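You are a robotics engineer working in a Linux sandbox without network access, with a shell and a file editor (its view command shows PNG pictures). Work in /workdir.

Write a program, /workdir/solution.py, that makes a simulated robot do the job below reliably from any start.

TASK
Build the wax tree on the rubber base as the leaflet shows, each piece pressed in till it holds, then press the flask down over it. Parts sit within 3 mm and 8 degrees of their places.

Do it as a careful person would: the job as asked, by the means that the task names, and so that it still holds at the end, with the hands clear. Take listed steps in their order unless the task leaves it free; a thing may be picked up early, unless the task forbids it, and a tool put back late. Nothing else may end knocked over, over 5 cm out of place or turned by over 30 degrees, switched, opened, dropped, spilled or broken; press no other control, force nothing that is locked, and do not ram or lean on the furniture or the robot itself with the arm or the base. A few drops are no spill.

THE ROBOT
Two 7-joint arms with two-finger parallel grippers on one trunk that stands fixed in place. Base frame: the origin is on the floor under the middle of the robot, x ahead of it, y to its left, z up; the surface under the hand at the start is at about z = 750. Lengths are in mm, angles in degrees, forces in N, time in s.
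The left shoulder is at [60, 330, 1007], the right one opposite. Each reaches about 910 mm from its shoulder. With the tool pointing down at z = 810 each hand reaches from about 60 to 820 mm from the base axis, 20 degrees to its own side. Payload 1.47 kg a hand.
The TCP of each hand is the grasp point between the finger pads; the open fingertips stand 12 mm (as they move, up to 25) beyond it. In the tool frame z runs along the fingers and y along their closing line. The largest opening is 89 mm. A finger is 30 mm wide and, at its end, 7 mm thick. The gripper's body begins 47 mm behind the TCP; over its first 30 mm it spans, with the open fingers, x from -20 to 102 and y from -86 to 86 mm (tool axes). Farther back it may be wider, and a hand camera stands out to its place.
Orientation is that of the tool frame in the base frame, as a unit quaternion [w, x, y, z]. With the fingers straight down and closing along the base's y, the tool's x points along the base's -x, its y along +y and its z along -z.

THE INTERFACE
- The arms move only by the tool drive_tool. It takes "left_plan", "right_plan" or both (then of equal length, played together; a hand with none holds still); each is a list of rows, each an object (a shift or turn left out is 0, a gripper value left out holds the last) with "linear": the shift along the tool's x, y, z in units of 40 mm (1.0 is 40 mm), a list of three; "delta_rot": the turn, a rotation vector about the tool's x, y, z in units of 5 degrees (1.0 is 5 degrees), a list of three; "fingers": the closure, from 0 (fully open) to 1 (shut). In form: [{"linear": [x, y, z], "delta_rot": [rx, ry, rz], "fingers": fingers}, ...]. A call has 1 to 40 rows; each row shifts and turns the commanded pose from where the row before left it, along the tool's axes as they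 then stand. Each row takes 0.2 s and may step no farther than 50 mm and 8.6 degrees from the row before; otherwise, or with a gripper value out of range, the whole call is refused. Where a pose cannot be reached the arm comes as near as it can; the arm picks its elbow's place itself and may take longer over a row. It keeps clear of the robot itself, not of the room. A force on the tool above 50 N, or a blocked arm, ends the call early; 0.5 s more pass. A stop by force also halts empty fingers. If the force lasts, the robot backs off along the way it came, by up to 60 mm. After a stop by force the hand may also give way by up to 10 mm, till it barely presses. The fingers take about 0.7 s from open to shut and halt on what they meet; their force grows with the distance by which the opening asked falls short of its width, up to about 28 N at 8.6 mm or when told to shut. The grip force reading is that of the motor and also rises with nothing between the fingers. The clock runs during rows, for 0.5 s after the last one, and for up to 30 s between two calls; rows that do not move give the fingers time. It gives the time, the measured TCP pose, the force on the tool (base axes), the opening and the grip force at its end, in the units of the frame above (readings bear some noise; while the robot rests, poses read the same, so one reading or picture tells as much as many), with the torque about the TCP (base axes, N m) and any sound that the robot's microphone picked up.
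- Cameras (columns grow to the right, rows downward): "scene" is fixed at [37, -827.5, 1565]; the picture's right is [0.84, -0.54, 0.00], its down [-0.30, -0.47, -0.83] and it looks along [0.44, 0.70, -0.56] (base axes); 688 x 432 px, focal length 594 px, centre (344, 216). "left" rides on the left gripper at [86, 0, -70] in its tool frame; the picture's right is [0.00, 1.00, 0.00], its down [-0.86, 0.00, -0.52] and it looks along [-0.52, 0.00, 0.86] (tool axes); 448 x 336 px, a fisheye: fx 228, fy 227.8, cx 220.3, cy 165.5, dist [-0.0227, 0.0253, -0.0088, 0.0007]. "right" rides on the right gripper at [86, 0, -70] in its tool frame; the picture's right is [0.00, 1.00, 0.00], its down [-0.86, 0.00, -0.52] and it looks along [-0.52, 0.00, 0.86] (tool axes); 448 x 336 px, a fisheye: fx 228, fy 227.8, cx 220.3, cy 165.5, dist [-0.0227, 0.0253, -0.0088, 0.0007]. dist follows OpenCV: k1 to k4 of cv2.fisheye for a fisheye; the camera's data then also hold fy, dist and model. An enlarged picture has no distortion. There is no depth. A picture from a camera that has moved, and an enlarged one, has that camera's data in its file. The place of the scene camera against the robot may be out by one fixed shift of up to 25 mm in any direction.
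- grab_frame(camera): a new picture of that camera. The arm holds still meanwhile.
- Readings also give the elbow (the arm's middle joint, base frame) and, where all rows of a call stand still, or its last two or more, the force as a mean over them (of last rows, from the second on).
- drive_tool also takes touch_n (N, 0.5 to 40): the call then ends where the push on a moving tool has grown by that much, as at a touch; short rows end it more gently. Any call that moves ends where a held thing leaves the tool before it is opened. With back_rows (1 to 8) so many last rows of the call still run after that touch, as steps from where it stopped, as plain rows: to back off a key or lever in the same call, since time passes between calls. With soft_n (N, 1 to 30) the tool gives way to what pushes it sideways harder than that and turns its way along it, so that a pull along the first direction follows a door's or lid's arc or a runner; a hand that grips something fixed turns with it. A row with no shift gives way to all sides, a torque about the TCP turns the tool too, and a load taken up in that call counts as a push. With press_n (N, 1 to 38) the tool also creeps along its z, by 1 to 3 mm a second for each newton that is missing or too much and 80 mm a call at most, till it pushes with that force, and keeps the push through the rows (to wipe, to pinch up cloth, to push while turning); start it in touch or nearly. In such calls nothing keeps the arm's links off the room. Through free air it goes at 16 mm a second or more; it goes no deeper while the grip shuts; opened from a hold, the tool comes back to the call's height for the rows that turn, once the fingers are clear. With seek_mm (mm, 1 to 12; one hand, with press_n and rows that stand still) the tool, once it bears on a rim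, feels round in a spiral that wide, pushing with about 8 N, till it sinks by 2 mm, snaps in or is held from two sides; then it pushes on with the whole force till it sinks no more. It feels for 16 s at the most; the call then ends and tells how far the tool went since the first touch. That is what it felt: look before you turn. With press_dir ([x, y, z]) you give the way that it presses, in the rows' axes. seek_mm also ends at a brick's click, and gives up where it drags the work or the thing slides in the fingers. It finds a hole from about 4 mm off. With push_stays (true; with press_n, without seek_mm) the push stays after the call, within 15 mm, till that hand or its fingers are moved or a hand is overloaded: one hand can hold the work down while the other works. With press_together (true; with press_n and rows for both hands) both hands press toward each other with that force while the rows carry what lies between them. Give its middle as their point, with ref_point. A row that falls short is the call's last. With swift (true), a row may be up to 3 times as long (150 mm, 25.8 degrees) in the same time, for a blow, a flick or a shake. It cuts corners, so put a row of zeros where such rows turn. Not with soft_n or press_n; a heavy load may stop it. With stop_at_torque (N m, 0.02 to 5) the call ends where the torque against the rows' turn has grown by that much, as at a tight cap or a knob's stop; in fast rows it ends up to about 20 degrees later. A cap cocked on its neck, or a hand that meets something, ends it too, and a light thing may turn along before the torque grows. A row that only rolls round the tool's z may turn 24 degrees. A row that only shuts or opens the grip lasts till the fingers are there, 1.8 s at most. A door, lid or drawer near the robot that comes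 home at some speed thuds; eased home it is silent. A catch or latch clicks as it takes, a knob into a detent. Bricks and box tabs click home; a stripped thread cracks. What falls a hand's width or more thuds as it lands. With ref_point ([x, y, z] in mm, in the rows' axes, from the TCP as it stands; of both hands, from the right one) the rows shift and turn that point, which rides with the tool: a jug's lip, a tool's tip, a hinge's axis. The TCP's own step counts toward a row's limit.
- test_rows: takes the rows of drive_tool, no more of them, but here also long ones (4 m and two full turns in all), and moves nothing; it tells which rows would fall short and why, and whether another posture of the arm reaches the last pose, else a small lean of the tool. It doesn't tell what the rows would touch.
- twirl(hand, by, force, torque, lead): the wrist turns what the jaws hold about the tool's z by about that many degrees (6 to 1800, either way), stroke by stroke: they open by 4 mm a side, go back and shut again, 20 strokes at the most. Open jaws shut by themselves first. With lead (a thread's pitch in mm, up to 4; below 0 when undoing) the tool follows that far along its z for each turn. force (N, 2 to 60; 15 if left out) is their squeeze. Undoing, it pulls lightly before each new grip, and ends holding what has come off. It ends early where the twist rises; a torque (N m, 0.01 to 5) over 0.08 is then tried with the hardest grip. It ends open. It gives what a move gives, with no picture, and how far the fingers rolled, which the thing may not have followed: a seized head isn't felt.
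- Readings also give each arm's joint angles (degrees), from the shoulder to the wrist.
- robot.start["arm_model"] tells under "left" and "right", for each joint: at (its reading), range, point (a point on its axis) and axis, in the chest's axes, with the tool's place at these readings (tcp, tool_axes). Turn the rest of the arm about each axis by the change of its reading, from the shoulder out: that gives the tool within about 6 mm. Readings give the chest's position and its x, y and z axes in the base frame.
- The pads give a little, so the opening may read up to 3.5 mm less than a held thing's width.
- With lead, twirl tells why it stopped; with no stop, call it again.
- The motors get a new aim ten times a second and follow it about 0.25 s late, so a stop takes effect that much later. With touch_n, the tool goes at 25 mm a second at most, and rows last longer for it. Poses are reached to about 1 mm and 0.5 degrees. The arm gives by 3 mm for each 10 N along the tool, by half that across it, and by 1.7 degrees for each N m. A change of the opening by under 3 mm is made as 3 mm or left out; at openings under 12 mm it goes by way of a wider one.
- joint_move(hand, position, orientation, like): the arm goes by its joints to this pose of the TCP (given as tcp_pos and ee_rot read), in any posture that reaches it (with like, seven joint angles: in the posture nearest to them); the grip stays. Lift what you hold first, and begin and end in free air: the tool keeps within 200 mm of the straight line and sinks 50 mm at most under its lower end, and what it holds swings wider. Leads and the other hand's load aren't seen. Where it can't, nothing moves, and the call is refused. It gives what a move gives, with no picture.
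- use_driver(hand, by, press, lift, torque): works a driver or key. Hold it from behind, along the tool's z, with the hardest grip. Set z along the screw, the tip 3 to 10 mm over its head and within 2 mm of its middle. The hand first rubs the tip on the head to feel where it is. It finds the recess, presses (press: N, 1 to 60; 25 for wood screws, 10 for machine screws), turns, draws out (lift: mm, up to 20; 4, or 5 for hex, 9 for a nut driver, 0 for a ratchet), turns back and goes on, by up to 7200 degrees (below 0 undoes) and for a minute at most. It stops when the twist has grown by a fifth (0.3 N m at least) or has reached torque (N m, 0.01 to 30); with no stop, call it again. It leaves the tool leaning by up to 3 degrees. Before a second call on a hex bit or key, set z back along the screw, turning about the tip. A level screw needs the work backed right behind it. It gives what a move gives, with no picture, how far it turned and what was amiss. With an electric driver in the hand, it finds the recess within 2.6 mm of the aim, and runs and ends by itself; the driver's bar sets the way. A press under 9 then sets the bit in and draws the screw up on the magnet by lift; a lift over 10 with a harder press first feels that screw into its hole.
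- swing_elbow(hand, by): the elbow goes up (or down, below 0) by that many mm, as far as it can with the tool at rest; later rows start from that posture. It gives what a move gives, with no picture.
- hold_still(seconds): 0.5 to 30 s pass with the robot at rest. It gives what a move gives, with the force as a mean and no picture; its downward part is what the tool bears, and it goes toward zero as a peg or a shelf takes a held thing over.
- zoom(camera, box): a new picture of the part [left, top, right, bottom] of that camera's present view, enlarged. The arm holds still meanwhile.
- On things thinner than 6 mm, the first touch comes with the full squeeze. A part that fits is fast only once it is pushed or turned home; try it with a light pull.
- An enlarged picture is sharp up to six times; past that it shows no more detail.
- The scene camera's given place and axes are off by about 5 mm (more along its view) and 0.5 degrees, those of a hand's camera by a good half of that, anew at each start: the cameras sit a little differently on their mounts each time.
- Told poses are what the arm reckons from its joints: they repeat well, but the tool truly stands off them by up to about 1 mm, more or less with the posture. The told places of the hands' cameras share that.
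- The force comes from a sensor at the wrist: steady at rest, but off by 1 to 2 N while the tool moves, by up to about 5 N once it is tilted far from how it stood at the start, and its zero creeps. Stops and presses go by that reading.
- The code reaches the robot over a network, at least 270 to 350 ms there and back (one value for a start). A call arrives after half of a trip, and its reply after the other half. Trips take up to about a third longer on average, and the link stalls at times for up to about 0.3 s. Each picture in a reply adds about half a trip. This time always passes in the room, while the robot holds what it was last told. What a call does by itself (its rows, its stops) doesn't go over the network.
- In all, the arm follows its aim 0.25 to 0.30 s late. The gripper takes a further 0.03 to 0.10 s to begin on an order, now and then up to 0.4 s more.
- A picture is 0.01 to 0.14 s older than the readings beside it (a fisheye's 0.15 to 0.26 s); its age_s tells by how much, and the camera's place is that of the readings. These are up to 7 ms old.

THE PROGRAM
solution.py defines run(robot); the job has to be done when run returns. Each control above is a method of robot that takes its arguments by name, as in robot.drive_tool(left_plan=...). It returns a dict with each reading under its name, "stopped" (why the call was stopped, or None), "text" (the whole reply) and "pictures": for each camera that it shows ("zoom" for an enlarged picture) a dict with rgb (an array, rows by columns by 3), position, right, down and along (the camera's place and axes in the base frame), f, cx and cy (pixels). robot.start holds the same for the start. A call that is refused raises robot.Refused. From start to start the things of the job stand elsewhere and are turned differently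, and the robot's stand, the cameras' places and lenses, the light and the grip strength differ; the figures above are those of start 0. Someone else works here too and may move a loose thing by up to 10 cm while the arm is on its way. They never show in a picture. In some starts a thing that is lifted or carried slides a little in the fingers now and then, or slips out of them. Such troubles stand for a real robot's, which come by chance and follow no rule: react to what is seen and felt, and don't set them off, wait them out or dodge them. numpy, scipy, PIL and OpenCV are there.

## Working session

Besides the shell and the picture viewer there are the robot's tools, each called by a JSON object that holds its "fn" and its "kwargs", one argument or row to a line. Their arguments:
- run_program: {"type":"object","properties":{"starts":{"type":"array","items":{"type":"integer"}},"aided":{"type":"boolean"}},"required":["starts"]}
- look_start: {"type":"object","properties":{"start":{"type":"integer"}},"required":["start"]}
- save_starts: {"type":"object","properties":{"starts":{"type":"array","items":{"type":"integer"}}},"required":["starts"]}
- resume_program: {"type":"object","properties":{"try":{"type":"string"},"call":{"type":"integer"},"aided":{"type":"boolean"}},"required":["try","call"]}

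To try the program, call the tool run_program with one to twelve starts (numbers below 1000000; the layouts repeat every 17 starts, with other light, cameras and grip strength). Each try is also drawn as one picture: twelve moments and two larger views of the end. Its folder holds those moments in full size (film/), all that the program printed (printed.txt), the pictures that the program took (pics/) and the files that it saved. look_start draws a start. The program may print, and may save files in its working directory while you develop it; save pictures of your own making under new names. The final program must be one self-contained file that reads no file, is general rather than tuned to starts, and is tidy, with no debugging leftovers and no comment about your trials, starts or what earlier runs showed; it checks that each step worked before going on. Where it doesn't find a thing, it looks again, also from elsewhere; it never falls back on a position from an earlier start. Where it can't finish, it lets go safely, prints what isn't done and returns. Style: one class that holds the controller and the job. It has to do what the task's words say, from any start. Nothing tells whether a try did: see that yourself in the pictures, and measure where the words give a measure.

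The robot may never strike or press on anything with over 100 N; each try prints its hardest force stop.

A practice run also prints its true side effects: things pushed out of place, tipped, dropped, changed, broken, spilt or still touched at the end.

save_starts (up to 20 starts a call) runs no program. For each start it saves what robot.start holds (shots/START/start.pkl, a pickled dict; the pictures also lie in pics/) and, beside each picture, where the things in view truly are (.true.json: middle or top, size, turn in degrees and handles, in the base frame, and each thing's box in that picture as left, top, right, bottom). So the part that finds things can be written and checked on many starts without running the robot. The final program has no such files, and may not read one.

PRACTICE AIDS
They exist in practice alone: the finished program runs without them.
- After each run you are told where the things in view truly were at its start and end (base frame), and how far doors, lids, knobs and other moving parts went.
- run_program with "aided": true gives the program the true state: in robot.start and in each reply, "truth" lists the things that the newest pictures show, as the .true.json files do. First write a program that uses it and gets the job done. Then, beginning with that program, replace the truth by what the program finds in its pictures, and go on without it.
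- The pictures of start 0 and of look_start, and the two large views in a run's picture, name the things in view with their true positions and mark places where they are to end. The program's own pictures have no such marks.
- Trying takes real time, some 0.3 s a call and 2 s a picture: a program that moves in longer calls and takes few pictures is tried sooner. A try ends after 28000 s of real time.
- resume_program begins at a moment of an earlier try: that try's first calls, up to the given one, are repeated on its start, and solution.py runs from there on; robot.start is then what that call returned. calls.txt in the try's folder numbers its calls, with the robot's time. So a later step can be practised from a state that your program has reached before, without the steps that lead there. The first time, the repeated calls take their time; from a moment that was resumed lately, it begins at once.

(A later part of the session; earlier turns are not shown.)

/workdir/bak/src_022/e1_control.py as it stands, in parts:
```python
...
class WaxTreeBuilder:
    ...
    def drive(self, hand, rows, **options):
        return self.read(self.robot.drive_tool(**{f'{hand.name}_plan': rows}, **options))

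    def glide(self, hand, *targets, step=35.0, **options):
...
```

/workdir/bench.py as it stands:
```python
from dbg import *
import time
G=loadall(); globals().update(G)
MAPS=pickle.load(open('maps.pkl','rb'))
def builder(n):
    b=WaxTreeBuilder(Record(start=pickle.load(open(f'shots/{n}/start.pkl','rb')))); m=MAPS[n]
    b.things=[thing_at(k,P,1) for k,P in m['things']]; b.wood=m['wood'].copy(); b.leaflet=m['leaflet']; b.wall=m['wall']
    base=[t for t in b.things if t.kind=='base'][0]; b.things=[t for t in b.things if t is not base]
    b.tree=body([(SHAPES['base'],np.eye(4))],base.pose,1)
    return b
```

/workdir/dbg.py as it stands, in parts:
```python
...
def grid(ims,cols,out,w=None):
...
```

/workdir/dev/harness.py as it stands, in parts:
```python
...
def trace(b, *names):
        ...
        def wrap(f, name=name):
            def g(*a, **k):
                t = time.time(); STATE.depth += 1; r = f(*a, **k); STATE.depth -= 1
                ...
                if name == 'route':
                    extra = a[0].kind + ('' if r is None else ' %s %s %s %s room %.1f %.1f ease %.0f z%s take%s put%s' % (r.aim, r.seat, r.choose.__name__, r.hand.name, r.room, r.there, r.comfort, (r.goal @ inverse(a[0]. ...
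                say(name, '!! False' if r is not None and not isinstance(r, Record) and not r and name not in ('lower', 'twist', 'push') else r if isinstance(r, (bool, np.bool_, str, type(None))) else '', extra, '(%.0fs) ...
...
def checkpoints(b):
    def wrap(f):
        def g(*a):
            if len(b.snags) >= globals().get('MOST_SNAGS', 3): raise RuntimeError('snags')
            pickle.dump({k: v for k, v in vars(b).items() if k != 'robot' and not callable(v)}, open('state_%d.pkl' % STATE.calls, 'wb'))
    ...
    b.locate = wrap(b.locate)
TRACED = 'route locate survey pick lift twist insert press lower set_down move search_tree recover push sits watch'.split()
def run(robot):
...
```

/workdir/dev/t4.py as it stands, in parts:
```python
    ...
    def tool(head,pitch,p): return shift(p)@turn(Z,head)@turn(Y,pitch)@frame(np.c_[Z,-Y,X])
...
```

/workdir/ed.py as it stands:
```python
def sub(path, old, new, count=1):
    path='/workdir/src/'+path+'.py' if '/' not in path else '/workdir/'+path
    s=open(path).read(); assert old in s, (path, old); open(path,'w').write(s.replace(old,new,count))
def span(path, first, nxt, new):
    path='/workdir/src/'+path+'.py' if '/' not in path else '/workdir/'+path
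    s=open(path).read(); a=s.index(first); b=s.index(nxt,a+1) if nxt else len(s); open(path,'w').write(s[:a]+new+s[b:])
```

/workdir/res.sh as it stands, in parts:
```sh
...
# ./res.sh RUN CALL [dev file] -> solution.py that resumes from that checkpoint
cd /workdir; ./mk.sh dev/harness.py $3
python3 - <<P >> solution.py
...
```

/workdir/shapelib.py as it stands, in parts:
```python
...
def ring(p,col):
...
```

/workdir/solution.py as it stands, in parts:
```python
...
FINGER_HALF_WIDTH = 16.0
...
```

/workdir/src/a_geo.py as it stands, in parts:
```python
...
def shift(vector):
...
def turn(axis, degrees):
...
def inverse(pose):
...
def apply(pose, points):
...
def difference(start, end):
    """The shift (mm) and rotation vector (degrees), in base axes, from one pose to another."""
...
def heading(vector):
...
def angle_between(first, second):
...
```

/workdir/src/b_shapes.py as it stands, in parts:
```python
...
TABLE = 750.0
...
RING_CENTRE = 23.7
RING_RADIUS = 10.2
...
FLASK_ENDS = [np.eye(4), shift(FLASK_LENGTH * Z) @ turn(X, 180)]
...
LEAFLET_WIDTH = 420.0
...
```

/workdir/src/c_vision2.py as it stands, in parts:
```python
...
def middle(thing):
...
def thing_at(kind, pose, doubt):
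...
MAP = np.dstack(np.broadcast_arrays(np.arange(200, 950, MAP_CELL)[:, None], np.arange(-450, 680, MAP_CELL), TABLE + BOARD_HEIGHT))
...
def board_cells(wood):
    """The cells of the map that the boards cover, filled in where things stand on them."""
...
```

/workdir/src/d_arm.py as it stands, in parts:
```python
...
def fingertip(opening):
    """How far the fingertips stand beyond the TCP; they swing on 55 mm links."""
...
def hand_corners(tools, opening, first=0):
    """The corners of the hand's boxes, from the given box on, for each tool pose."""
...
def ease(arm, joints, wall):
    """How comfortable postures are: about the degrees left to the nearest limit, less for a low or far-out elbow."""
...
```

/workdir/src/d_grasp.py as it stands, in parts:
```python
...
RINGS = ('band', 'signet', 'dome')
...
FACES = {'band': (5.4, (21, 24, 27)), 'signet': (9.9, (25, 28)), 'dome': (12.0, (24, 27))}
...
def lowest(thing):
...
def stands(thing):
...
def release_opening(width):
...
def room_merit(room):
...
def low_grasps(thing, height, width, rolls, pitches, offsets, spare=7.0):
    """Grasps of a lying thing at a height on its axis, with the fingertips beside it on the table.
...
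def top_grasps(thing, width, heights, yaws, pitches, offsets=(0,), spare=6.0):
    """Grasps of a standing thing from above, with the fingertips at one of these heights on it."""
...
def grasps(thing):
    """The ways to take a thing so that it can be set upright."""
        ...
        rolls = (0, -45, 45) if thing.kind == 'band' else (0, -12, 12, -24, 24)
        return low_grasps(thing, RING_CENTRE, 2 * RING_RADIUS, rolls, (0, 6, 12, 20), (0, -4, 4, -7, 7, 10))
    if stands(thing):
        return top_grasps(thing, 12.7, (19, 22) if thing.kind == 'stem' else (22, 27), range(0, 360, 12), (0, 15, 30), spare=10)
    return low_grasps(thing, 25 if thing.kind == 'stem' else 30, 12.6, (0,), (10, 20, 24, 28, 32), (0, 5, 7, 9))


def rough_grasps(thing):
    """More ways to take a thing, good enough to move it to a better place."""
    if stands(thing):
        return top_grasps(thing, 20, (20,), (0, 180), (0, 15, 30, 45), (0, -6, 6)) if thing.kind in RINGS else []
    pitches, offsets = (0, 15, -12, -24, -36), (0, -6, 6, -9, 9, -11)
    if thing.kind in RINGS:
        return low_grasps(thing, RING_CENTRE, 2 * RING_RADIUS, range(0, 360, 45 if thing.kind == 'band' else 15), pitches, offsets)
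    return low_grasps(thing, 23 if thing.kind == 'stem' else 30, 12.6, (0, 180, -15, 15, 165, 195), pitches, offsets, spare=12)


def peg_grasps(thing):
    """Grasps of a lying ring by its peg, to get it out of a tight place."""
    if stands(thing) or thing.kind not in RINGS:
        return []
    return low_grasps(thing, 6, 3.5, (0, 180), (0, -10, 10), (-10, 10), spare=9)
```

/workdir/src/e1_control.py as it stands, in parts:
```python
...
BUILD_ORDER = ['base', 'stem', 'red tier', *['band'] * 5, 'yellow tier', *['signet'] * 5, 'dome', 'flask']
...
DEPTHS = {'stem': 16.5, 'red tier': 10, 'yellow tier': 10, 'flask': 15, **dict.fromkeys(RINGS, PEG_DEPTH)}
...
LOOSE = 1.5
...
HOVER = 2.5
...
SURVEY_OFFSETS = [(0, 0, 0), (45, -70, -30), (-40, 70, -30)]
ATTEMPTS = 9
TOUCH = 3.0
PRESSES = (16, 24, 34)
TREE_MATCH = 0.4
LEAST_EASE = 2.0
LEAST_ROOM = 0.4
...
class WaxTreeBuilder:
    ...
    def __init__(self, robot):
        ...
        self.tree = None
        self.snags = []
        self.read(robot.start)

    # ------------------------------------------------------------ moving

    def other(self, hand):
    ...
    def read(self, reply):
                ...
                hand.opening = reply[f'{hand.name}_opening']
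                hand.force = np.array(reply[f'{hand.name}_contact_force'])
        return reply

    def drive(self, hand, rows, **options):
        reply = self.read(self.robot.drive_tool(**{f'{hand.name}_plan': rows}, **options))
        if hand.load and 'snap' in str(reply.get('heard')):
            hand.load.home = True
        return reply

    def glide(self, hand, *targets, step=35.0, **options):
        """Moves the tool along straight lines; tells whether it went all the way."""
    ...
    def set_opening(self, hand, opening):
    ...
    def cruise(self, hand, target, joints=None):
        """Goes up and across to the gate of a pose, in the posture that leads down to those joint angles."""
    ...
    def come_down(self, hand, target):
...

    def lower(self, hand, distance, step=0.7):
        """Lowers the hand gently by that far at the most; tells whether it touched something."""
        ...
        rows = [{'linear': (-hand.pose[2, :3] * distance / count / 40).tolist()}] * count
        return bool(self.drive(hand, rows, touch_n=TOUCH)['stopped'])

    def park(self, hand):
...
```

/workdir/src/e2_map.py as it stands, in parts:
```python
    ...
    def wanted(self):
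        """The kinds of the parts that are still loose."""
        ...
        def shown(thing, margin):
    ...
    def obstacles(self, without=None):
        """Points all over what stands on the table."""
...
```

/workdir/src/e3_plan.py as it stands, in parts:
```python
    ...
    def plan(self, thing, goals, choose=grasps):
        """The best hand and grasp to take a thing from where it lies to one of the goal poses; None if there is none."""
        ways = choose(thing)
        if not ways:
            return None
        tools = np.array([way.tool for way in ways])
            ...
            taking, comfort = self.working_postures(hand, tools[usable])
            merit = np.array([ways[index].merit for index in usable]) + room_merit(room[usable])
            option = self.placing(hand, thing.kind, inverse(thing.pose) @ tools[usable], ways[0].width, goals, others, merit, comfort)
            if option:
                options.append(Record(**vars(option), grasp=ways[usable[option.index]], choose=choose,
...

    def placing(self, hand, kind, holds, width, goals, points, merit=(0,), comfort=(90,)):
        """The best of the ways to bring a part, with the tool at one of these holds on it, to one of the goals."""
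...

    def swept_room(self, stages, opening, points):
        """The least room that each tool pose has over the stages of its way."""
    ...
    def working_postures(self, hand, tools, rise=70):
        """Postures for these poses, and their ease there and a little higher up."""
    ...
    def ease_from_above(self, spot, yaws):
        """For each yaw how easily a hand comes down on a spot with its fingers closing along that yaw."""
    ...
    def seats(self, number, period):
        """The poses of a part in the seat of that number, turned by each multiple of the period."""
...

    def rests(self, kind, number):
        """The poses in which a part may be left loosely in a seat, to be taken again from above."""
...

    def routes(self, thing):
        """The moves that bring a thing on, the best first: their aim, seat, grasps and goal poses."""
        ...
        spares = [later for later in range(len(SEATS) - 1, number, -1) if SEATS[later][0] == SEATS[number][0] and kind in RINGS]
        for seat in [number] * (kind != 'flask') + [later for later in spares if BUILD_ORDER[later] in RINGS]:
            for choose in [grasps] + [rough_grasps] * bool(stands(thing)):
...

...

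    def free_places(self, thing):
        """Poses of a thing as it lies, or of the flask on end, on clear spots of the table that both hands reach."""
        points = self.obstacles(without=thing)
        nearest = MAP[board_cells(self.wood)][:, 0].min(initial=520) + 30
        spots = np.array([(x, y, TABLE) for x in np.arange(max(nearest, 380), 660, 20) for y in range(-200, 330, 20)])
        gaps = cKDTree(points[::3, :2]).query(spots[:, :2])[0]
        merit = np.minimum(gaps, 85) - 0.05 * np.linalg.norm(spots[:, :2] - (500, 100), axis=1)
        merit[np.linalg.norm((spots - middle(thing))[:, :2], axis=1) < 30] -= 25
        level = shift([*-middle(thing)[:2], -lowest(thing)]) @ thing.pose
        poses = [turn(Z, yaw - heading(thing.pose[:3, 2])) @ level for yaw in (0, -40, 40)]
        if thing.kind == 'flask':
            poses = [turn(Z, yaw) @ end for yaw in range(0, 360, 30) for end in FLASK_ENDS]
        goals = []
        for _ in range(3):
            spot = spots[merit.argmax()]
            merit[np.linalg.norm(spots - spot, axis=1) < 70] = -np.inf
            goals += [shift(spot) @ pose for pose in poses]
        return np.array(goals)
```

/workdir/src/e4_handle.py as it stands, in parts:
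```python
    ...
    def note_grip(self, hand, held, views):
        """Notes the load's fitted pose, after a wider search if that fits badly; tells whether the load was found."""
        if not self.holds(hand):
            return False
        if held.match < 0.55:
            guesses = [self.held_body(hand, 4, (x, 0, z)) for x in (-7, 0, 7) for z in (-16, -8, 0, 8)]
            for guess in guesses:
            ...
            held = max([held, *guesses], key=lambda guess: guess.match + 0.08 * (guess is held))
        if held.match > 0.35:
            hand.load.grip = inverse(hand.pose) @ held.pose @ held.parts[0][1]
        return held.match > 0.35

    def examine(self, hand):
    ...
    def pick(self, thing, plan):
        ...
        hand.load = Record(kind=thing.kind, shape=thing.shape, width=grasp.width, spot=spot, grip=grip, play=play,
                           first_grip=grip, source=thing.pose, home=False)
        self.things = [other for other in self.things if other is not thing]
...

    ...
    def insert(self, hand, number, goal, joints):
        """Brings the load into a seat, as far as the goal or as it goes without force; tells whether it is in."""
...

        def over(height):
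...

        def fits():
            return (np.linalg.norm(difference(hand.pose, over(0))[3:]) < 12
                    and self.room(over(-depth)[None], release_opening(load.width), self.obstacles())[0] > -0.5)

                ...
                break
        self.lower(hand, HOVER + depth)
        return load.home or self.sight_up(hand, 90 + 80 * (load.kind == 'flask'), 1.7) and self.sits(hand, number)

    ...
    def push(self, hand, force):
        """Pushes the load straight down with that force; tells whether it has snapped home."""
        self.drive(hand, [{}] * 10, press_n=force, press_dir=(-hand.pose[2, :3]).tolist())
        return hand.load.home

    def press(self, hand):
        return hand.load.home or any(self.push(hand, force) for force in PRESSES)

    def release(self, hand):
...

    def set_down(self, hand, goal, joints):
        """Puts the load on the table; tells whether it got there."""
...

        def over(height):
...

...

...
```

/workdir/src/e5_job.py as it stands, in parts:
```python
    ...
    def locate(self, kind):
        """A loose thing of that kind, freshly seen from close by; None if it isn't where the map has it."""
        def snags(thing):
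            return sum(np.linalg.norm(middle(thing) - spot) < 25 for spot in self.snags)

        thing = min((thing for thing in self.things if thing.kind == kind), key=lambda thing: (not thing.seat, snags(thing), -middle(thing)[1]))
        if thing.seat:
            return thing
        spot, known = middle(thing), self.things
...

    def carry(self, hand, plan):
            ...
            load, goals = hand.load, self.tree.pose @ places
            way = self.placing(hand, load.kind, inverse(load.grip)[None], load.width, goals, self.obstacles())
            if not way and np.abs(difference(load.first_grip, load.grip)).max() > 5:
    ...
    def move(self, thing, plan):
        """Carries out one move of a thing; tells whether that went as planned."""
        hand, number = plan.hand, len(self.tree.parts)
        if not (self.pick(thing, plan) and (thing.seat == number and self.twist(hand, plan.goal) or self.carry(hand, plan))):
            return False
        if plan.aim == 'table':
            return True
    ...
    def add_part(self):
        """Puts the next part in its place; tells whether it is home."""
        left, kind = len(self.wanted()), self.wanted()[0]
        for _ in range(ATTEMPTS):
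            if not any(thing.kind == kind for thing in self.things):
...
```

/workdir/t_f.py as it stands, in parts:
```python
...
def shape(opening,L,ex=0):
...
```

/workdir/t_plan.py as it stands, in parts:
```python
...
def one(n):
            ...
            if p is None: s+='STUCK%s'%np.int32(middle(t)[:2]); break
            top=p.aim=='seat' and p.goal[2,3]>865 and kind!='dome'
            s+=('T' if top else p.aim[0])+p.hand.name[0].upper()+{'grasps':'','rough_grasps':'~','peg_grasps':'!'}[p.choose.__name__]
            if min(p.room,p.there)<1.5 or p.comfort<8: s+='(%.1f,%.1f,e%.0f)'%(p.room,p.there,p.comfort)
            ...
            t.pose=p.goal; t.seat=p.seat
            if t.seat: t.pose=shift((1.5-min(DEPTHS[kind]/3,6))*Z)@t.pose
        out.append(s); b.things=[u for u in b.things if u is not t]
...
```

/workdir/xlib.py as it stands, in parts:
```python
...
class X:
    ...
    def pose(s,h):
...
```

```bash
cd /workdir && export OMP_NUM_THREADS=1 OPENBLAS_NUM_THREADS=1; python3 - <<'E'
from ed import *
span('d_grasp','def rough_grasps',None,'''def rough_grasps(thing):
    """More ways to take a thing, good enough to move it to a better place."""
    if stands(thing):
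        return top_grasps(thing, 20, (20,), (0, 180), (0, 15, 30, 45), (0, -6, 6)) if thing.kind in RINGS else []
    pitches, offsets = (0, 15, 28, -12, -24, -36), (0, -6, 6, -9, 9, -11)
    if thing.kind in RINGS:
        return low_grasps(thing, RING_CENTRE, 2 * RING_RADIUS, range(0, 360, 45 if thing.kind == 'band' else 15), pitches, offsets)
    return low_grasps(thing, 23 if thing.kind == 'stem' else 30, 12.6, (0, 180, -15, 15, 165, 195), pitches, offsets, spare=12)


def end_grasps(thing):
    """Grasps of the lying stem from end to end, to get it out of a tight place."""
    if stands(thing) or thing.kind != 'stem':
        return []
    return low_grasps(thing, 20, 40, (90, -90), (0, 15, 28, -15, -30), (0, -6, 6, -10, 10))


def hooks(thing):
    """Tool poses that have a corner of the shut fingers in the bore of a lying ring."""
    corner = np.array([-FINGER_HALF_WIDTH, 0, fingertip(0)])
    centre = apply(thing.pose, RING_CENTRE * Z)
    return np.array([shift(centre) @ turn(Z, yaw) @ turn(Y, 135) @ shift(-corner) for yaw in range(0, 360, 10)])
''')
sub('d_grasp','(0,), (10, 20, 24, 28, 32), (0, 5, 7, 9))','(0,), (10, 20, 24, 28, 32, 35), (0, 5, 7, 9, 11))')
sub('d_grasp','(0, 6, 12, 20), (0, -4, 4, -7, 7, 10))','(0, 3, 6, 12), (0, -4, 4, -7, 7, 10))')
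span('e3_plan','    def rests','    def routes','''    def rests(self, kind, number, least_room):
        """The poses in which a part may be left loosely in a seat, to be taken again from above with that much room."""
        goals = shift(min(DEPTHS[kind] / 3, 6) * Z) @ self.seats(number, 15)
        if kind not in RINGS:
            return goals
        ways = top_grasps(thing_at(kind, shift(LOOSE * Z), 0), *FACES[kind], (90,), (0,), (0, -4, 4, -8, 8))
        tools = self.seats(number, 15)[:, None] @ np.array([way.tool for way in ways])
        room = self.room(tools.reshape(-1, 4, 4), ways[0].opening, self.obstacles()).reshape(len(goals), -1)
        home = np.where(goals[:, :3, 0] @ goals[0, :3, 0] > 0, 0, len(goals) // 2)
        comfort = self.ease_from_above(goals[0, :3, 3] + 45 * Z, [heading(goal[:3, 0]) for goal in goals])
        return goals[(comfort >= min(comfort.max() - 2, 8)) & (np.minimum(room, room[home]).max(axis=1) > least_room)]

''')
span('e3_plan','        for seat in [number] * (kind','    def free_places','''        seats = [number] * (kind != 'flask') + [later for later in spares if BUILD_ORDER[later] in RINGS]
        for least_room, seat in itertools.product((1.2, LEAST_ROOM) if kind in RINGS else (0,), seats):
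            for choose in [grasps] + [rough_grasps] * bool(stands(thing)):
                yield 'seat', seat, choose, self.rests(kind, seat, least_room)
        if not (kind in RINGS and stands(thing)):
            for choose in (grasps, rough_grasps, end_grasps):
                yield 'table', None, choose, self.free_places(thing)

    def route(self, thing):
        """The plan for a thing's next move; None if it has none."""
        for aim, seat, choose, goals in self.routes(thing):
            plan = self.plan(thing, goals, choose)
            if plan:
                return Record(**vars(plan), aim=aim, seat=seat, goals=goals)
        return self.plan_drag(thing) if thing.kind in RINGS and not stands(thing) else None

    def plan_drag(self, ring):
        """The best hand, hook and way to drag a lying ring to where there is more room; None if there is none."""
        tools, points = hooks(ring), self.obstacles(without=ring)
        ways = np.array([apply(turn(Z, yaw), length * X) for yaw in range(0, 360, 15) for length in (40, 70, 100)])
        paths = apply(ring.pose, RING_CENTRE * Z) + ways[:, None] * np.linspace(0, 1, 15)[:, None]
        gaps = self.gaps(paths, points)
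        merit = np.minimum(gaps[:, -1], 80) - 0.3 * np.linalg.norm(paths[:, -1, :2] - WORK_SPOT, axis=1)
        clear = np.flatnonzero((gaps.min(axis=1) > min(gaps[0, 0] - 1, 20)) & (paths[:, -1, 0] > min(self.near_edge(), paths[0, 0, 0])))
        for way in ways[clear[np.argsort(-merit[clear])]]:
            room = self.swept_room([shift(part * way + rise * Z) @ tools for part in (0, 0.5, 1) for rise in (0, 30)], 0, points)
            options = []
            for hand in self.hands:
                joints, comfort = self.working_postures(hand, tools)
                comfort = np.minimum(comfort, self.working_postures(hand, shift(way) @ tools)[1])
                options += [Record(aim='drag', hand=hand, tool=tools[index], way=way, taking=joints[index],
                                   merit=room_merit(room[index]) + 0.3 * min(comfort[index], 15))
                            for index in np.flatnonzero((room > -1) & (comfort >= LEAST_EASE))]
            if options:
                return max(options, key=lambda option: option.merit)
        return None

    def near_edge(self):
        """The least x at which the table is sure to bear a thing."""
        return max(MAP[board_cells(self.wood)][:, 0].min(initial=520) + 30, 380)

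    def gaps(self, spots, points):
        """How far spots on the table are from the points and from the leaflet's foot."""
        if self.leaflet is not None:
            points = np.vstack([points, apply(self.leaflet, np.linspace(-Y, Y, 200) * LEAFLET_WIDTH / 2)])
        return cKDTree(points[:, :2]).query(spots[..., :2])[0]

''')
span('e3_plan','        points = self.obstacles(without=thing)\n        nearest','        merit[np.linalg.norm((spots','''        spots = np.array([(x, y, TABLE) for x in np.arange(self.near_edge(), min(660, self.front), 20) for y in range(-200, 330, 20)])
        gaps = self.gaps(spots, self.obstacles(without=thing))
        merit = np.minimum(gaps, 85) - 0.05 * np.linalg.norm(spots[:, :2] - WORK_SPOT, axis=1)
''')
sub('e3_plan','''        ways = choose(thing)
        if not ways:
''','''        ways = choose(thing)
        if not (ways and len(goals)):
''')
sub('e1_control','ATTEMPTS = 9','''# Where on the table both hands work with ease.
WORK_SPOT = (500, 100)
ATTEMPTS = 9''')
sub('./t_plan.py',"            top=p.aim","            if p.aim=='drag': s+='D%s%s'%(p.hand.name[0].upper(),np.int32(p.way[:2])); t.pose=shift(p.way)@t.pose; continue\n            top=p.aim")
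sub('./t_plan.py',"'peg_grasps'","'end_grasps'")
sub('./bench.py',"    return b","    if b.leaflet is not None: b.front=apply(b.leaflet,[(0,-210,0),(0,210,0)])[:,0].min()-50\n    return b")
E
python3 - <<'E'
import sys; sys.path.insert(0,'/workdir')
from bench import *
b=builder(5); t=[t for t in b.things if t.kind=='dome'][0]; T=hooks(t)[0]; print(T.round(2), hand_corners(T[None],0)[0][:,2].min(), apply(t.pose,RING_CENTRE*Z))
E
time python3 t_plan.py
```

```text
[[ -0.71   0.     0.71 452.79]
 [  0.     1.     0.    76.19]
 [ -0.71   0.    -0.71 760.74]
 [  0.     0.     0.     1.  ]] 715.4848325718312 [481.24  76.19 754.92]
S0 h0 st:sLhL re:hL ba:hL(3.5,1.3,e25) ba:hL ba:hL ba:hL ba:hL ye:hL si:sLhL si:sLhL si:tL~sLhL si:sRhL si:sLhL do:STUCK[511 -55] 38s
S1 h0 st:sLhL re:hL ba:hL(3.5,1.3,e25) ba:hL ba:hL ba:hL ba:hL ye:hL si:sL(2.4,0.4,e21)hL si:sLhL si:tL~(0.6,6.0,e19)sLhL si:sLhL si:STUCK[ 595 -178] do:sLhL 57s
S2 h30 st:sLhL re:hL ba:hL(3.5,1.3,e25) ba:hL ba:hL ba:hL ba:hL ye:hL(4.9,6.0,e6) si:sLhL(1.4,2.0,e22) si:sLhL si:sL(2.8,0.5,e22)hL si:sLhL si:sLhL(1.3,3.0,e25) do:sLhL 39s
S3 h0 st:sL(3.5,1.1,e23)hL re:hL ba:hL(3.5,1.3,e25) ba:hL ba:hL ba:hL ba:hL ye:hL si:sRhL(1.3,2.2,e25) si:TRhL si:sLhL si:sLhL si:tL~sLhL do:tL~sLhL 42s
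S4 h0 st:sLhL re:hL ba:hL(3.5,1.3,e25) ba:hL ba:hL ba:hL ba:hL ye:hL si:sLhL si:sLhL(1.3,5.9,e25) si:sLhL si:sRhL(1.5,5.2,e25) si:STUCK[736  98] do:sLhL 56s
S5 h0 st:sLhL re:hL ba:hL(3.5,1.3,e25) ba:hL ba:hL ba:hL ba:hL ye:hL si:sRhL(1.3,2.2,e23) si:TLhL si:sLhL si:sLhL si:sLhL do:sLhL 39s
S6 h0 st:sL(3.5,1.5,e16)hL re:hL ba:hL(3.5,1.3,e25) ba:hL ba:hL ba:hL ba:hL ye:hL si:sRhL(1.3,2.2,e25) si:sLhL si:STUCK[756 111] si:sLhL si:sRhL do:sLhL 51s
S7 h0 st:tLsLhL re:hL ba:hL(3.5,1.3,e25) ba:hL ba:hL ba:hL ba:hL ye:hL si:tL~sL(3.5,1.4,e20)hL si:STUCK[510 -72] si:sLhL si:sLhL si:sLhL do:sLhL 51s
S8 h0 st:sL(3.5,1.4,e17)hL re:hL ba:hL(3.5,1.3,e25) ba:hL ba:hL ba:hL ba:hL ye:hL si:TR(3.5,0.6,e5)hL si:sLhL si:STUCK[ 769 -105] si:sLhL si:sR(1.9,0.6,e23)hL do:sLhL 56s
S9 h0 st:tLtLtLtL re:hL ba:hL(3.5,1.3,e25) ba:hL ba:hL ba:hL ba:hL ye:hL si:sL(3.5,1.4,e19)hL si:sLhL(1.3,5.9,e25) si:tL~sRhL(1.3,5.9,e25) si:sLhL si:STUCK[712 -21] do:STUCK[ 500 -224] 66s
S10 h20 st:tLtLtLtL re:hL ba:hL(3.5,1.3,e25) ba:hL ba:hL ba:hL ba:sL~hL ye:hL si:sL(3.5,1.4,e3)hL si:sR(3.5,1.3,e6)hL si:STUCK[ 805 -293] si:sLhL si:sL(0.5,5.2,e6)hL(1.3,3.0,e25) do:STUCK[831  75] 53s
S11 h0 st:tL(3.5,6.0,e4)sLhL re:hL ba:hL(3.5,1.3,e25) ba:hL ba:hL ba:hL ba:hL ye:hL si:sRhL(1.3,2.2,e25) si:TLhL si:sLhL si:sLhL si:sLhL do:sL(0.5,2.8,e13)hL 40s
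S12 h0 st:sLhL re:hL ba:hL(3.5,1.3,e25) ba:hL ba:hL ba:hL ba:hL ye:hL si:sRhL(1.3,2.2,e25) si:sLhL(1.3,5.9,e25) si:sLhL si:sLhL si:sL(3.5,5.9,e8)hL do:sLhL 53s
S13 h0 st:tLsL(3.6,1.3,e19)hL re:hL ba:hL(3.5,1.3,e25) ba:hL ba:hL ba:hL ba:hL ye:hL si:tL~tLsRhL(1.3,2.2,e25) si:TRhL si:sRhL(0.9,5.6,e25) si:sL(2.0,4.0,e6)hL si:sLhL do:sLhL 77s
S14 h0 st:tLsLhL re:hL ba:hL(3.5,1.3,e25) ba:hL ba:hL ba:hL ba:hL ye:hL si:sRhL(1.3,2.2,e25) si:sLhL si:sRhL(0.9,5.6,e25) si:sLhL si:STUCK[552 -95] do:sLhL 52s
S15 h0 st:tL!tL~tL~tL~ re:hL ba:hL(3.5,1.3,e25) ba:hL ba:hL ba:hL ba:hL ye:hR si:sLhL si:sLhL(1.3,5.9,e25) si:tL~sLhL si:sLhL si:sLhL do:tL~sLhL 80s
S16 h0 st:sL(3.5,1.5,e24)hL re:hL ba:hL(3.5,1.3,e25) ba:hL ba:hL ba:hL ba:hL ye:hL si:sRhL(1.3,2.2,e25) si:sLhL si:sLhL si:sLhL si:sLhL do:sLhL 55s
real	7m34.357s
user	14m55.079s
sys	0m0.848s
```

```bash
cd /workdir && export OMP_NUM_THREADS=1 OPENBLAS_NUM_THREADS=1; sed -i 's/turn(Y, 135) @ shift(-corner)/turn(Y, 225) @ shift(-corner)/' src/d_grasp.py; cat > t_stem.py <<'E'
from bench import *
ims=[]
for n in (9,10,15):
    b=builder(n); t=[t for t in b.things if t.kind=='stem'][0]; t.pose=b.free_places(t)[0]
    ways=grasps(t); holds=inverse(t.pose)@np.array([w.tool for w in ways]); goals=b.rests('stem',1,0); pts=b.obstacles(without=t)
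    print('S',n,'base',b.tree.pose[:2,3],'front',b.front,'stem at',middle(t))
    for w,h in zip(ways,holds):
        places=goals@h
        room=b.swept_room([places, shift(12 * Z) @ places, places @ shift(-15 * Z)],16.6,pts)
        e=[b.working_postures(hand,places)[1] for hand in b.hands]
        ok=room>0.4
        print(' pitch %.0f across %.0f maxroom %.1f n%d'%(angle_between(w.tool[:3,2],-Z),apply(inverse(w.tool),w.spot)[0],room.max(),ok.sum()),'ease of ok',[round(x[ok].max(initial=-99)) for x in e],'best room of easy %.1f'%room[np.maximum(*e)>2].max(initial=-99), 'x_z %.2f'%places[0,2,0])
    c=b.tree.pose[:3,3]; im=np.full((600,600,3),230,np.uint8)
    px=lambda P:np.int32(np.c_[300-(P[:,1]-c[1]),300-(P[:,0]-c[0])])
    for u,v in px(MAP[board_cells(b.wood)]): cv2.circle(im,(int(u),int(v)),2,(90,160,210),-1)
    col={'red':(0,0,200),'yellow':(0,200,220),'green':(0,150,0),'blue':(200,50,0),'pink':(180,100,230),'grey':(120,120,120),'black':(0,0,0)}
    for th in b.things+[thing_at('base',b.tree.pose,1)]:
        for u,v in px(apply(th.pose,th.shape.skin)): cv2.circle(im,(int(u),int(v)),0,col[th.shape.colour],-1)
    L=px(apply(b.leaflet,[(0,-210,0),(0,210,0)])); cv2.line(im,tuple(map(int,L[0])),tuple(map(int,L[1])),(0,0,0),2); ims.append(im)
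grid(ims,3,'v/m.jpg')
E
python3 t_stem.py | awk '/^S/ || $2>=24'
```

```text
S 9 base [594. 126.] front 710.0 stem at [ 646.   -180.    756.25]
 pitch 24 across 5 maxroom 0.0 n0 ease of ok [-99, -99] best room of easy 0.0 x_z 0.91
 pitch 24 across 7 maxroom -0.7 n0 ease of ok [-99, -99] best room of easy -0.7 x_z 0.91
 pitch 24 across 9 maxroom -0.9 n0 ease of ok [-99, -99] best room of easy -0.9 x_z 0.91
 pitch 24 across 11 maxroom -0.2 n0 ease of ok [-99, -99] best room of easy -0.2 x_z 0.91
 pitch 28 across 5 maxroom 1.5 n11 ease of ok [16, 24] best room of easy 1.5 x_z 0.88
 pitch 28 across 7 maxroom 0.3 n0 ease of ok [-99, -99] best room of easy 0.3 x_z 0.88
 pitch 28 across 9 maxroom -0.2 n0 ease of ok [-99, -99] best room of easy -0.2 x_z 0.88
 pitch 28 across 11 maxroom -1.0 n0 ease of ok [-99, -99] best room of easy -1.0 x_z 0.88
 pitch 32 across 7 maxroom 1.6 n13 ease of ok [24, 24] best room of easy 1.6 x_z 0.85
 pitch 32 across 9 maxroom 0.8 n3 ease of ok [15, -99] best room of easy 0.8 x_z 0.85
 pitch 32 across 11 maxroom -0.1 n0 ease of ok [-99, -99] best room of easy -0.1 x_z 0.85
 pitch 35 across 7 maxroom 2.8 n15 ease of ok [24, 24] best room of easy 2.8 x_z 0.82
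 pitch 35 across 9 maxroom 1.7 n14 ease of ok [24, 24] best room of easy 1.7 x_z 0.82
 pitch 35 across 11 maxroom 0.8 n8 ease of ok [24, 23] best room of easy 0.8 x_z 0.82
S 10 base [717.  85.] front 845.2271204624975 stem at [550.   100.   756.25]
 pitch 24 across 5 maxroom 0.1 n0 ease of ok [-99, -99] best room of easy -0.0 x_z 0.91
 pitch 24 across 7 maxroom -0.7 n0 ease of ok [-99, -99] best room of easy -0.7 x_z 0.91
 pitch 24 across 9 maxroom -0.9 n0 ease of ok [-99, -99] best room of easy -0.9 x_z 0.91
 pitch 24 across 11 maxroom -0.2 n0 ease of ok [-99, -99] best room of easy -0.2 x_z 0.91
 pitch 28 across 5 maxroom 1.5 n12 ease of ok [24, 23] best room of easy 1.5 x_z 0.88
 pitch 28 across 7 maxroom 0.3 n0 ease of ok [-99, -99] best room of easy 0.3 x_z 0.88
 pitch 28 across 9 maxroom -0.2 n0 ease of ok [-99, -99] best room of easy -0.2 x_z 0.88
 pitch 28 across 11 maxroom -1.0 n0 ease of ok [-99, -99] best room of easy -1.0 x_z 0.88
 pitch 32 across 7 maxroom 1.6 n14 ease of ok [24, 23] best room of easy 1.6 x_z 0.85
 pitch 32 across 9 maxroom 0.8 n3 ease of ok [24, -99] best room of easy 0.8 x_z 0.85
 pitch 32 across 11 maxroom -0.1 n0 ease of ok [-99, -99] best room of easy -0.1 x_z 0.85
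 pitch 35 across 7 maxroom 2.8 n15 ease of ok [24, 23] best room of easy 2.8 x_z 0.82
 pitch 35 across 9 maxroom 1.7 n15 ease of ok [24, 23] best room of easy 1.7 x_z 0.82
 pitch 35 across 11 maxroom 0.8 n8 ease of ok [24, 23] best room of easy 0.8 x_z 0.82
S 15 base [377.  83.] front 665.0 stem at [620.    80.   756.25]
 pitch 24 across 5 maxroom 0.4 n1 ease of ok [14, -99] best room of easy 0.4 x_z 0.91
 pitch 24 across 7 maxroom -0.7 n0 ease of ok [-99, -99] best room of easy -0.7 x_z 0.91
 pitch 24 across 9 maxroom -0.9 n0 ease of ok [-99, -99] best room of easy -1.1 x_z 0.91
 pitch 24 across 11 maxroom -0.2 n0 ease of ok [-99, -99] best room of easy -0.2 x_z 0.91
 pitch 28 across 5 maxroom 1.5 n17 ease of ok [16, 24] best room of easy 1.5 x_z 0.88
 pitch 28 across 7 maxroom 0.3 n0 ease of ok [-99, -99] best room of easy 0.3 x_z 0.88
 pitch 28 across 9 maxroom -0.2 n0 ease of ok [-99, -99] best room of easy -0.2 x_z 0.88
 pitch 28 across 11 maxroom -1.0 n0 ease of ok [-99, -99] best room of easy -1.0 x_z 0.88
 pitch 32 across 7 maxroom 1.6 n18 ease of ok [17, 24] best room of easy 1.5 x_z 0.85
 pitch 32 across 9 maxroom 0.8 n7 ease of ok [17, 24] best room of easy 0.8 x_z 0.85
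 pitch 32 across 11 maxroom 0.1 n0 ease of ok [-99, -99] best room of easy 0.1 x_z 0.85
 pitch 35 across 7 maxroom 3.1 n18 ease of ok [17, 24] best room of easy 3.1 x_z 0.82
 pitch 35 across 9 maxroom 1.7 n18 ease of ok [17, 24] best room of easy 1.7 x_z 0.82
 pitch 35 across 11 maxroom 0.8 n11 ease of ok [17, 24] best room of easy 0.8 x_z 0.82
```

View /workdir/v/m.jpg

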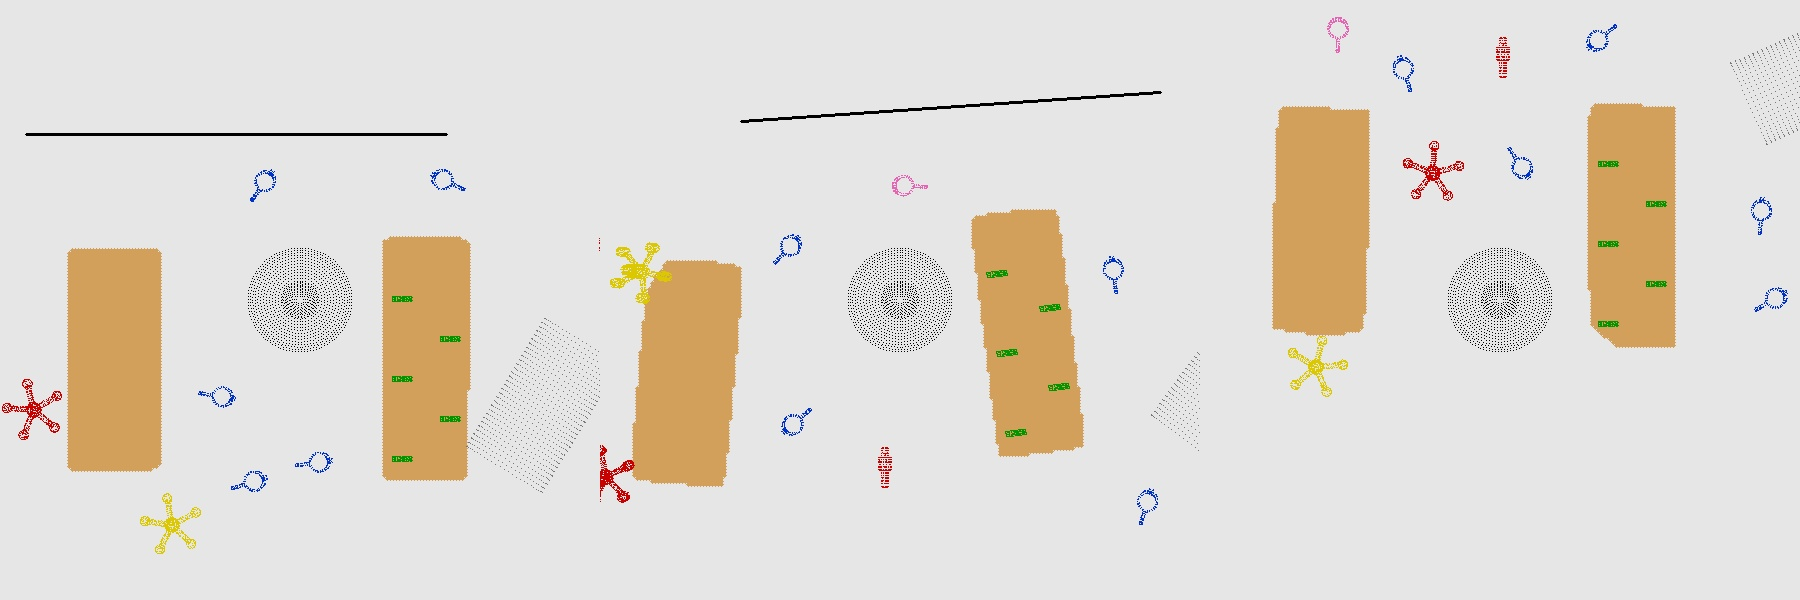

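```bash
cd /workdir && export OMP_NUM_THREADS=1 OPENBLAS_NUM_THREADS=1; python3 - <<'E'
from ed import *
sub('d_grasp','''    return low_grasps(thing, 25 if thing.kind == 'stem' else 30, 12.6, (0,), (10, 20, 24, 28, 32, 35), (0, 5, 7, 9, 11))''',
'''    if thing.kind == 'stem':
        return low_grasps(thing, 25, 12.6, (0,), (24, 28, 32, 35), (5, 7, 9, 11))
    return low_grasps(thing, 30, 12.6, (0,), (10, 20, 30), (0, 5, 9))''')
sub('e3_plan',"shift(min(DEPTHS[kind] / 3, 6) * Z)","shift((8 if kind == 'stem' else 3) * Z)")
sub('./t_plan.py',"min(DEPTHS[kind]/3,6)","(8 if kind=='stem' else 3)")
span('e3_plan','    def free_places',None,'''    def free_places(self, thing):
        """Poses of a thing as it lies, or of the flask on end, on clear spots of the table where it is easy to take."""
        points = self.obstacles(without=thing)
        spots = np.array([(x, y, TABLE) for x in np.arange(self.near_edge(), min(660, self.front), 20) for y in range(-200, 330, 20)])
        merit = np.minimum(self.gaps(spots, points), 85) - 0.05 * np.linalg.norm(spots[:, :2] - WORK_SPOT, axis=1)
        merit[np.linalg.norm((spots - middle(thing))[:, :2], axis=1) < 30] -= 25
        poses = FLASK_ENDS if thing.kind == 'flask' else [shift([*-middle(thing)[:2], -lowest(thing)]) @ thing.pose]
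        goals = []
        for _ in range(3):
            spot = spots[merit.argmax()]
            merit[np.linalg.norm(spots - spot, axis=1) < 70] = -np.inf
            goals += [shift(spot) @ turn(Z, yaw) @ pose for yaw in range(0, 360, 30) for pose in poses]
        goals = np.array(goals)
        if thing.kind == 'flask' or stands(thing):
            return goals
        grasp = max(grasps(thing), key=lambda grasp: grasp.merit - 5 * grasp.tool[2, 0], default=None)
        tools = goals @ inverse(thing.pose) @ grasp.tool
        comfort = np.max([self.working_postures(hand, tools)[1] for hand in self.hands], axis=0)
        comfort = np.minimum(comfort, 10 * self.room(tools, grasp.opening, points))
        return goals[comfort >= min(comfort.max(), 10)]
''')
sub('e3_plan',", key=lambda grasp: grasp.merit - 5 * grasp.tool[2, 0], default=None)",", key=lambda grasp: grasp.merit - 5 * grasp.tool[2, 0])")
E
tail -5 src/e3_plan.py; head -8 src/e4_handle.py; time python3 t_plan.py 0 1 4 6 7 8 9 10 14 15
```

```text
        grasp = max(grasps(thing), key=lambda grasp: grasp.merit - 5 * grasp.tool[2, 0])
        tools = goals @ inverse(thing.pose) @ grasp.tool
        comfort = np.max([self.working_postures(hand, tools)[1] for hand in self.hands], axis=0)
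        comfort = np.minimum(comfort, 10 * self.room(tools, grasp.opening, points))
        return goals[comfort >= min(comfort.max(), 10)]

    # ------------------------------------------------------------ watching the work

    def held_body(self, hand, doubt, slide=(0, 0, 0)):
        """The hand's load, as a body that may have slid or swung between the pads by so much."""
        load = hand.load
        centre = hand.pose @ shift(load.spot + slide)
        return body([(load.shape, shift(-load.spot) @ load.grip)], centre, doubt * load.play, centre[:3, :3])
S0 h0 st:sLhL re:hL ba:hL(3.5,1.3,e25) ba:hL ba:hL ba:hL ba:hL ye:hL si:sLhL si:sLhL si:tL~sLhL si:sRhL si:sLhL do:DL[-50 -86]sLhL 51s
S1 h0 st:sLhL re:hL ba:hL(3.5,1.3,e25) ba:hL ba:hL ba:hL ba:hL ye:hL si:sL(2.4,0.4,e21)hL si:sLhL si:tL~(0.6,5.7,e25)sLhL si:sLhL si:DL[-86  49]sLhL do:sLhL 58s
S4 h0 st:sLhL re:hL ba:hL(3.5,1.3,e25) ba:hL ba:hL ba:hL ba:hL ye:hL si:sLhL si:sLhL(1.3,5.9,e25) si:sLhL si:sRhL(1.5,5.2,e25) si:DL[-19  34]tL~sLhL do:sLhL 56s
S6 h0 st:sLhL re:hL ba:hL(3.5,1.3,e25) ba:hL ba:hL ba:hL ba:hL ye:hL si:sRhL(1.3,2.2,e25) si:sLhL si:DL[ 20 -34]DL[ 0 70]DL[  0 -40]DL[ 0 40] si:sLhL si:sRhL do:sLhL 57s
S7 h0 st:tL~sL(3.5,1.0,e23)hL re:hL ba:hL(3.5,1.3,e25) ba:hL ba:hL ba:hL ba:hL ye:hL si:tL~sL(3.5,1.4,e20)hL si:DL[-19  34]DL[38 10]sLhL(1.3,5.9,e25) si:sLhL si:sLhL si:sLhL do:sLhL 55s
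S8 h0 st:sLhL re:hL ba:hL(3.5,1.3,e25) ba:hL ba:hL ba:hL ba:hL ye:hL si:TR(3.5,0.6,e5)hL si:sLhL si:DR[-70 -70]sRhL(0.9,5.6,e21) si:sLhL si:sR(1.9,0.6,e23)hL do:sLhL 43s
S9 h0 st:tL~sLhL re:hL ba:hL(3.5,1.3,e25) ba:hL ba:hL ba:hL ba:hL ye:hL si:sL(3.5,1.4,e19)hL si:sLhL(1.3,5.9,e25) si:tL~sRhL(1.3,5.9,e25) si:sLhL si:DR[-25  96]sLhL do:DR[100   0]sRhL 59s
S10 h20 st:tL~sLhL re:hL ba:hL(3.5,1.3,e25) ba:hL ba:hL ba:hL ba:sL~hL ye:hL si:sL(3.5,1.4,e3)hL si:sR(3.5,1.3,e6)hL si:DR[-25  96]DR[-60  34]sRhL si:sLhL si:sL(0.5,5.2,e6)hL(1.3,3.0,e25) do:DL[-25  96]DL[-38  10]sLhL 49s
S14 h0 st:sL(3.5,1.0,e22)hL re:hL ba:hL(3.5,1.3,e25) ba:hL ba:hL ba:hL ba:hL ye:hL si:sRhL(1.3,2.2,e25) si:sLhL si:sRhL(0.9,5.6,e25) si:sLhL si:DL[100   0]sR(3.5,1.2,e20)hL do:sLhL 44s
S15 h0 st:tL!sLhL re:hL ba:hL(3.5,1.3,e25) ba:hL ba:hL ba:hL ba:hL ye:hR si:sLhL si:sLhL(1.3,5.9,e25) si:tL~sLhL si:sLhL si:sLhL do:tL~(3.1,6.0,e4)sLhL 77s
real	4m54.087s
user	9m4.345s
sys	0m0.565s
```

```bash
cd /workdir && export OMP_NUM_THREADS=1 OPENBLAS_NUM_THREADS=1; python3 - <<'E'
from ed import *
sub('e3_plan','for length in (40, 70, 100)])','for length in (40, 70, 100, 140, 180)])')
sub('e3_plan','np.linspace(0, 1, 15)[:, None]','np.linspace(0, 1, 25)[:, None]')
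sub('e3_plan','for part in (0, 0.5, 1) for rise in (0, 30)]','for part in np.linspace(0, 1, 5) for rise in (0, 30)]')
sub('e3_plan','- 0.3 * np.linalg.norm(paths','- 0.2 * np.linalg.norm(paths')
# retries differ
sub('e3_plan','''            merit = np.array([ways[index].merit for index in usable]) + room_merit(room[usable])
''','''            merit = np.array([ways[index].merit for index in usable]) + room_merit(room[usable])
            merit += self.random.uniform(0, min(1.5 * self.snags_at(thing), 4), len(merit))
''')
sub('e3_plan','''    def placing(self''','''    def snags_at(self, thing):
        """How many moves have failed where the thing is; the more, the more the next plan is left to chance."""
        return sum(np.linalg.norm(middle(thing) - spot) < 25 for spot in self.snags)

    def placing(self''')
sub('e1_control','''        self.snags = []
''','''        self.snags = []
        self.snapped = False
        self.random = np.random.default_rng(0)
''')
sub('e1_control','''        reply = self.read(self.robot.drive_tool(**{f'{hand.name}_plan': rows}, **options))
        if hand.load and 'snap' in str(reply.get('heard')):
            hand.load.home = True
        return reply
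''','''        return self.read(self.robot.drive_tool(**{f'{hand.name}_plan': rows}, **options))
''')
sub('e1_control','''                hand.force = np.array(reply[f'{hand.name}_contact_force'])
''','''                hand.force = np.array(reply[f'{hand.name}_contact_force'])
        self.snapped |= 'snap' in str(reply.get('heard'))
''')
sub('e1_control','def lower(self, hand, distance, step=0.7):','def lower(self, hand, distance, step=0.7, force=TOUCH):')
sub('e1_control',"return bool(self.drive(hand, rows, touch_n=TOUCH)['stopped'])","return bool(self.drive(hand, rows, touch_n=force)['stopped'])")
sub('e5_job','''        def snags(thing):
            return sum(np.linalg.norm(middle(thing) - spot) < 25 for spot in self.snags)

        thing = min((thing for thing in self.things if thing.kind == kind), key=lambda thing: (not thing.seat, snags(thing), -middle(thing)[1]))
''','''        thing = min((thing for thing in self.things if thing.kind == kind),
                    key=lambda thing: (not thing.seat, self.snags_at(thing), -middle(thing)[1]))
''')
# anchor
sub('e4_handle','shift(-load.spot) @ load.grip)], centre','shift(-load.spot) @ load.sure_grip)], centre')
sub('e4_handle','''        if held.match > 0.35:
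            hand.load.grip = inverse(hand.pose) @ held.pose @ held.parts[0][1]
        return held.match > 0.35
''','''        if held.match < 0.35:
            return False
        load = hand.load
        load.grip = inverse(hand.pose) @ held.pose @ held.parts[0][1]
        if len(views) > 1 or np.abs(difference(load.sure_grip, load.grip) / [2, 2, 2, 3, 3, 3]).max() > 1:
            load.sure_grip = load.grip
        return True
''')
sub('e4_handle','''        """Notes the load's fitted pose, after a wider search if that fits badly; tells whether the load was found."""
''','''        """Notes the load's fitted pose, after a wider search if that fits badly; tells whether the load was found.

        One view tells distance poorly, so later fits start from what two views or a clear slide have shown.
        """
''')
sub('e4_handle','first_grip=grip, source=thing.pose, home=False)','first_grip=grip, sure_grip=grip, source=thing.pose)')
sub('e4_handle','''self.room(over(-depth)[None], release_opening(load.width), self.obstacles())[0] > -0.5)''','''self.room(over(-6)[None], release_opening(load.width), self.obstacles())[0] > -1)''')
sub('e4_handle','''        self.lower(hand, HOVER + depth)
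        return load.home or''','''        self.lower(hand, HOVER + depth, force=SEATING)
        return self.snapped or''')
sub('e1_control','PRESSES =','SEATING = 5.0\nPRESSES =')
sub('e4_handle','''        return hand.load.home

    def press(self, hand):
        return hand.load.home or any(self.push(hand, force) for force in PRESSES)
''','''        return self.snapped

    def press(self, hand):
        """Pushes the load ever harder till it snaps home, unless it gives way; tells whether it is home."""
        top = hand.pose[2, 3]
        return self.snapped or any(self.push(hand, force) for force in PRESSES if hand.pose[2, 3] > top - DEPTHS[hand.load.kind] - 3)
''')
sub('e4_handle','''    def set_down(self''','''    def drag(self, ring, plan):
        """Hooks a lying ring and drags it over the table; tells whether the hand went the whole way."""
        hand = plan.hand
        self.park(self.other(hand))
        if not self.cruise(hand, plan.tool, plan.taking):
            return False
        self.set_opening(hand, 0)
        if not self.come_down(hand, shift(25 * Z) @ plan.tool):
            return False
        self.lower(hand, 27, step=1)
        dragged = self.glide(hand, shift(plan.way + 0.3 * Z) @ hand.pose, step=5, touch_n=2 * SEATING)
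        self.glide(hand, shift(30 * Z) @ hand.pose, step=5)
        ring.pose = shift((hand.pose - plan.tool)[:3, 3] * [1, 1, 0]) @ ring.pose
        return dragged

    def set_down(self''')
sub('e5_job','''        hand, number = plan.hand, len(self.tree.parts)
''','''        hand, number = plan.hand, len(self.tree.parts)
        if plan.aim == 'drag':
            return self.drag(thing, plan)
''')
sub('e5_job','self.placing(hand, load.kind, inverse(load.grip)[None], load.width, goals, self.obstacles())','self.placing(hand, load.kind, inverse(load.sure_grip)[None], load.width, goals, self.obstacles())')
sub('e5_job','''        left, kind = len(self.wanted()), self.wanted()[0]
''','''        left, kind, self.snapped = len(self.wanted()), self.wanted()[0], False
''')
sub('dev/harness.py',"extra = a[0].kind + ('' if r is None else","extra = a[0].kind + ('' if r is None else ' drag %s %s' % (r.hand.name, r.way) if r.aim == 'drag' else")
sub('dev/harness.py',"'MOST_SNAGS', 3","'MOST_SNAGS', 7")
sub('dev/harness.py',"sits watch'","sits watch drag'")
E
python3 t_plan.py 6 7
```

```text
S6 h0 st:sLhL re:hL ba:hL(3.5,1.3,e25) ba:hL ba:hL ba:hL ba:hL ye:hL si:sRhL(1.3,2.2,e25) si:sLhL si:DL[ 20 -34]DL[ 0 70]DL[  0 -40]DL[ 0 40] si:sLhL si:sRhL do:sLhL 62s
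S7 h0 st:tL~sL(3.5,1.0,e23)hL re:hL ba:hL(3.5,1.3,e25) ba:hL ba:hL ba:hL ba:hL ye:hL si:tL~sL(3.5,1.4,e20)hL si:DR[   0 -100]sLhL(1.3,5.9,e25) si:sLhL si:sLhL si:sLhL do:sLhL 56s
```

```bash
cd /workdir && export OMP_NUM_THREADS=1 OPENBLAS_NUM_THREADS=1; cat > t_map.py <<'E'
from bench import *
import sys
def draw(b,c,k=1.0,size=600):
    im=np.full((size,size,3),230,np.uint8)
    px=lambda P:np.int32(np.c_[size/2-(P[:,1]-c[1])*k,size/2-(P[:,0]-c[0])*k])
    for u,v in px(MAP[board_cells(b.wood)]): cv2.circle(im,(int(u),int(v)),int(2*k+.5),(90,160,210),-1)
    col={'red':(0,0,200),'yellow':(0,200,220),'green':(0,150,0),'blue':(200,50,0),'pink':(180,100,230),'grey':(120,120,120),'black':(0,0,0)}
    for sh,P in [(th.shape,th.pose) for th in b.things]+[(s,b.tree.pose@p) for s,p in (b.tree.parts if b.tree else [])]:
        for u,v in px(apply(P,sh.skin)): cv2.circle(im,(int(u),int(v)),0,col[sh.colour],-1)
    if b.leaflet is not None: L=px(apply(b.leaflet,[(0,-210,0),(0,210,0)])); cv2.line(im,tuple(map(int,L[0])),tuple(map(int,L[1])),(0,0,0),2)
    return im
if __name__=='__main__':
    grid([draw(builder(int(n)),(620,100),.9,750) for n in sys.argv[1:]],2,'v/m.jpg')
E
python3 t_map.py 6 4
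```

```text
(no output)
```

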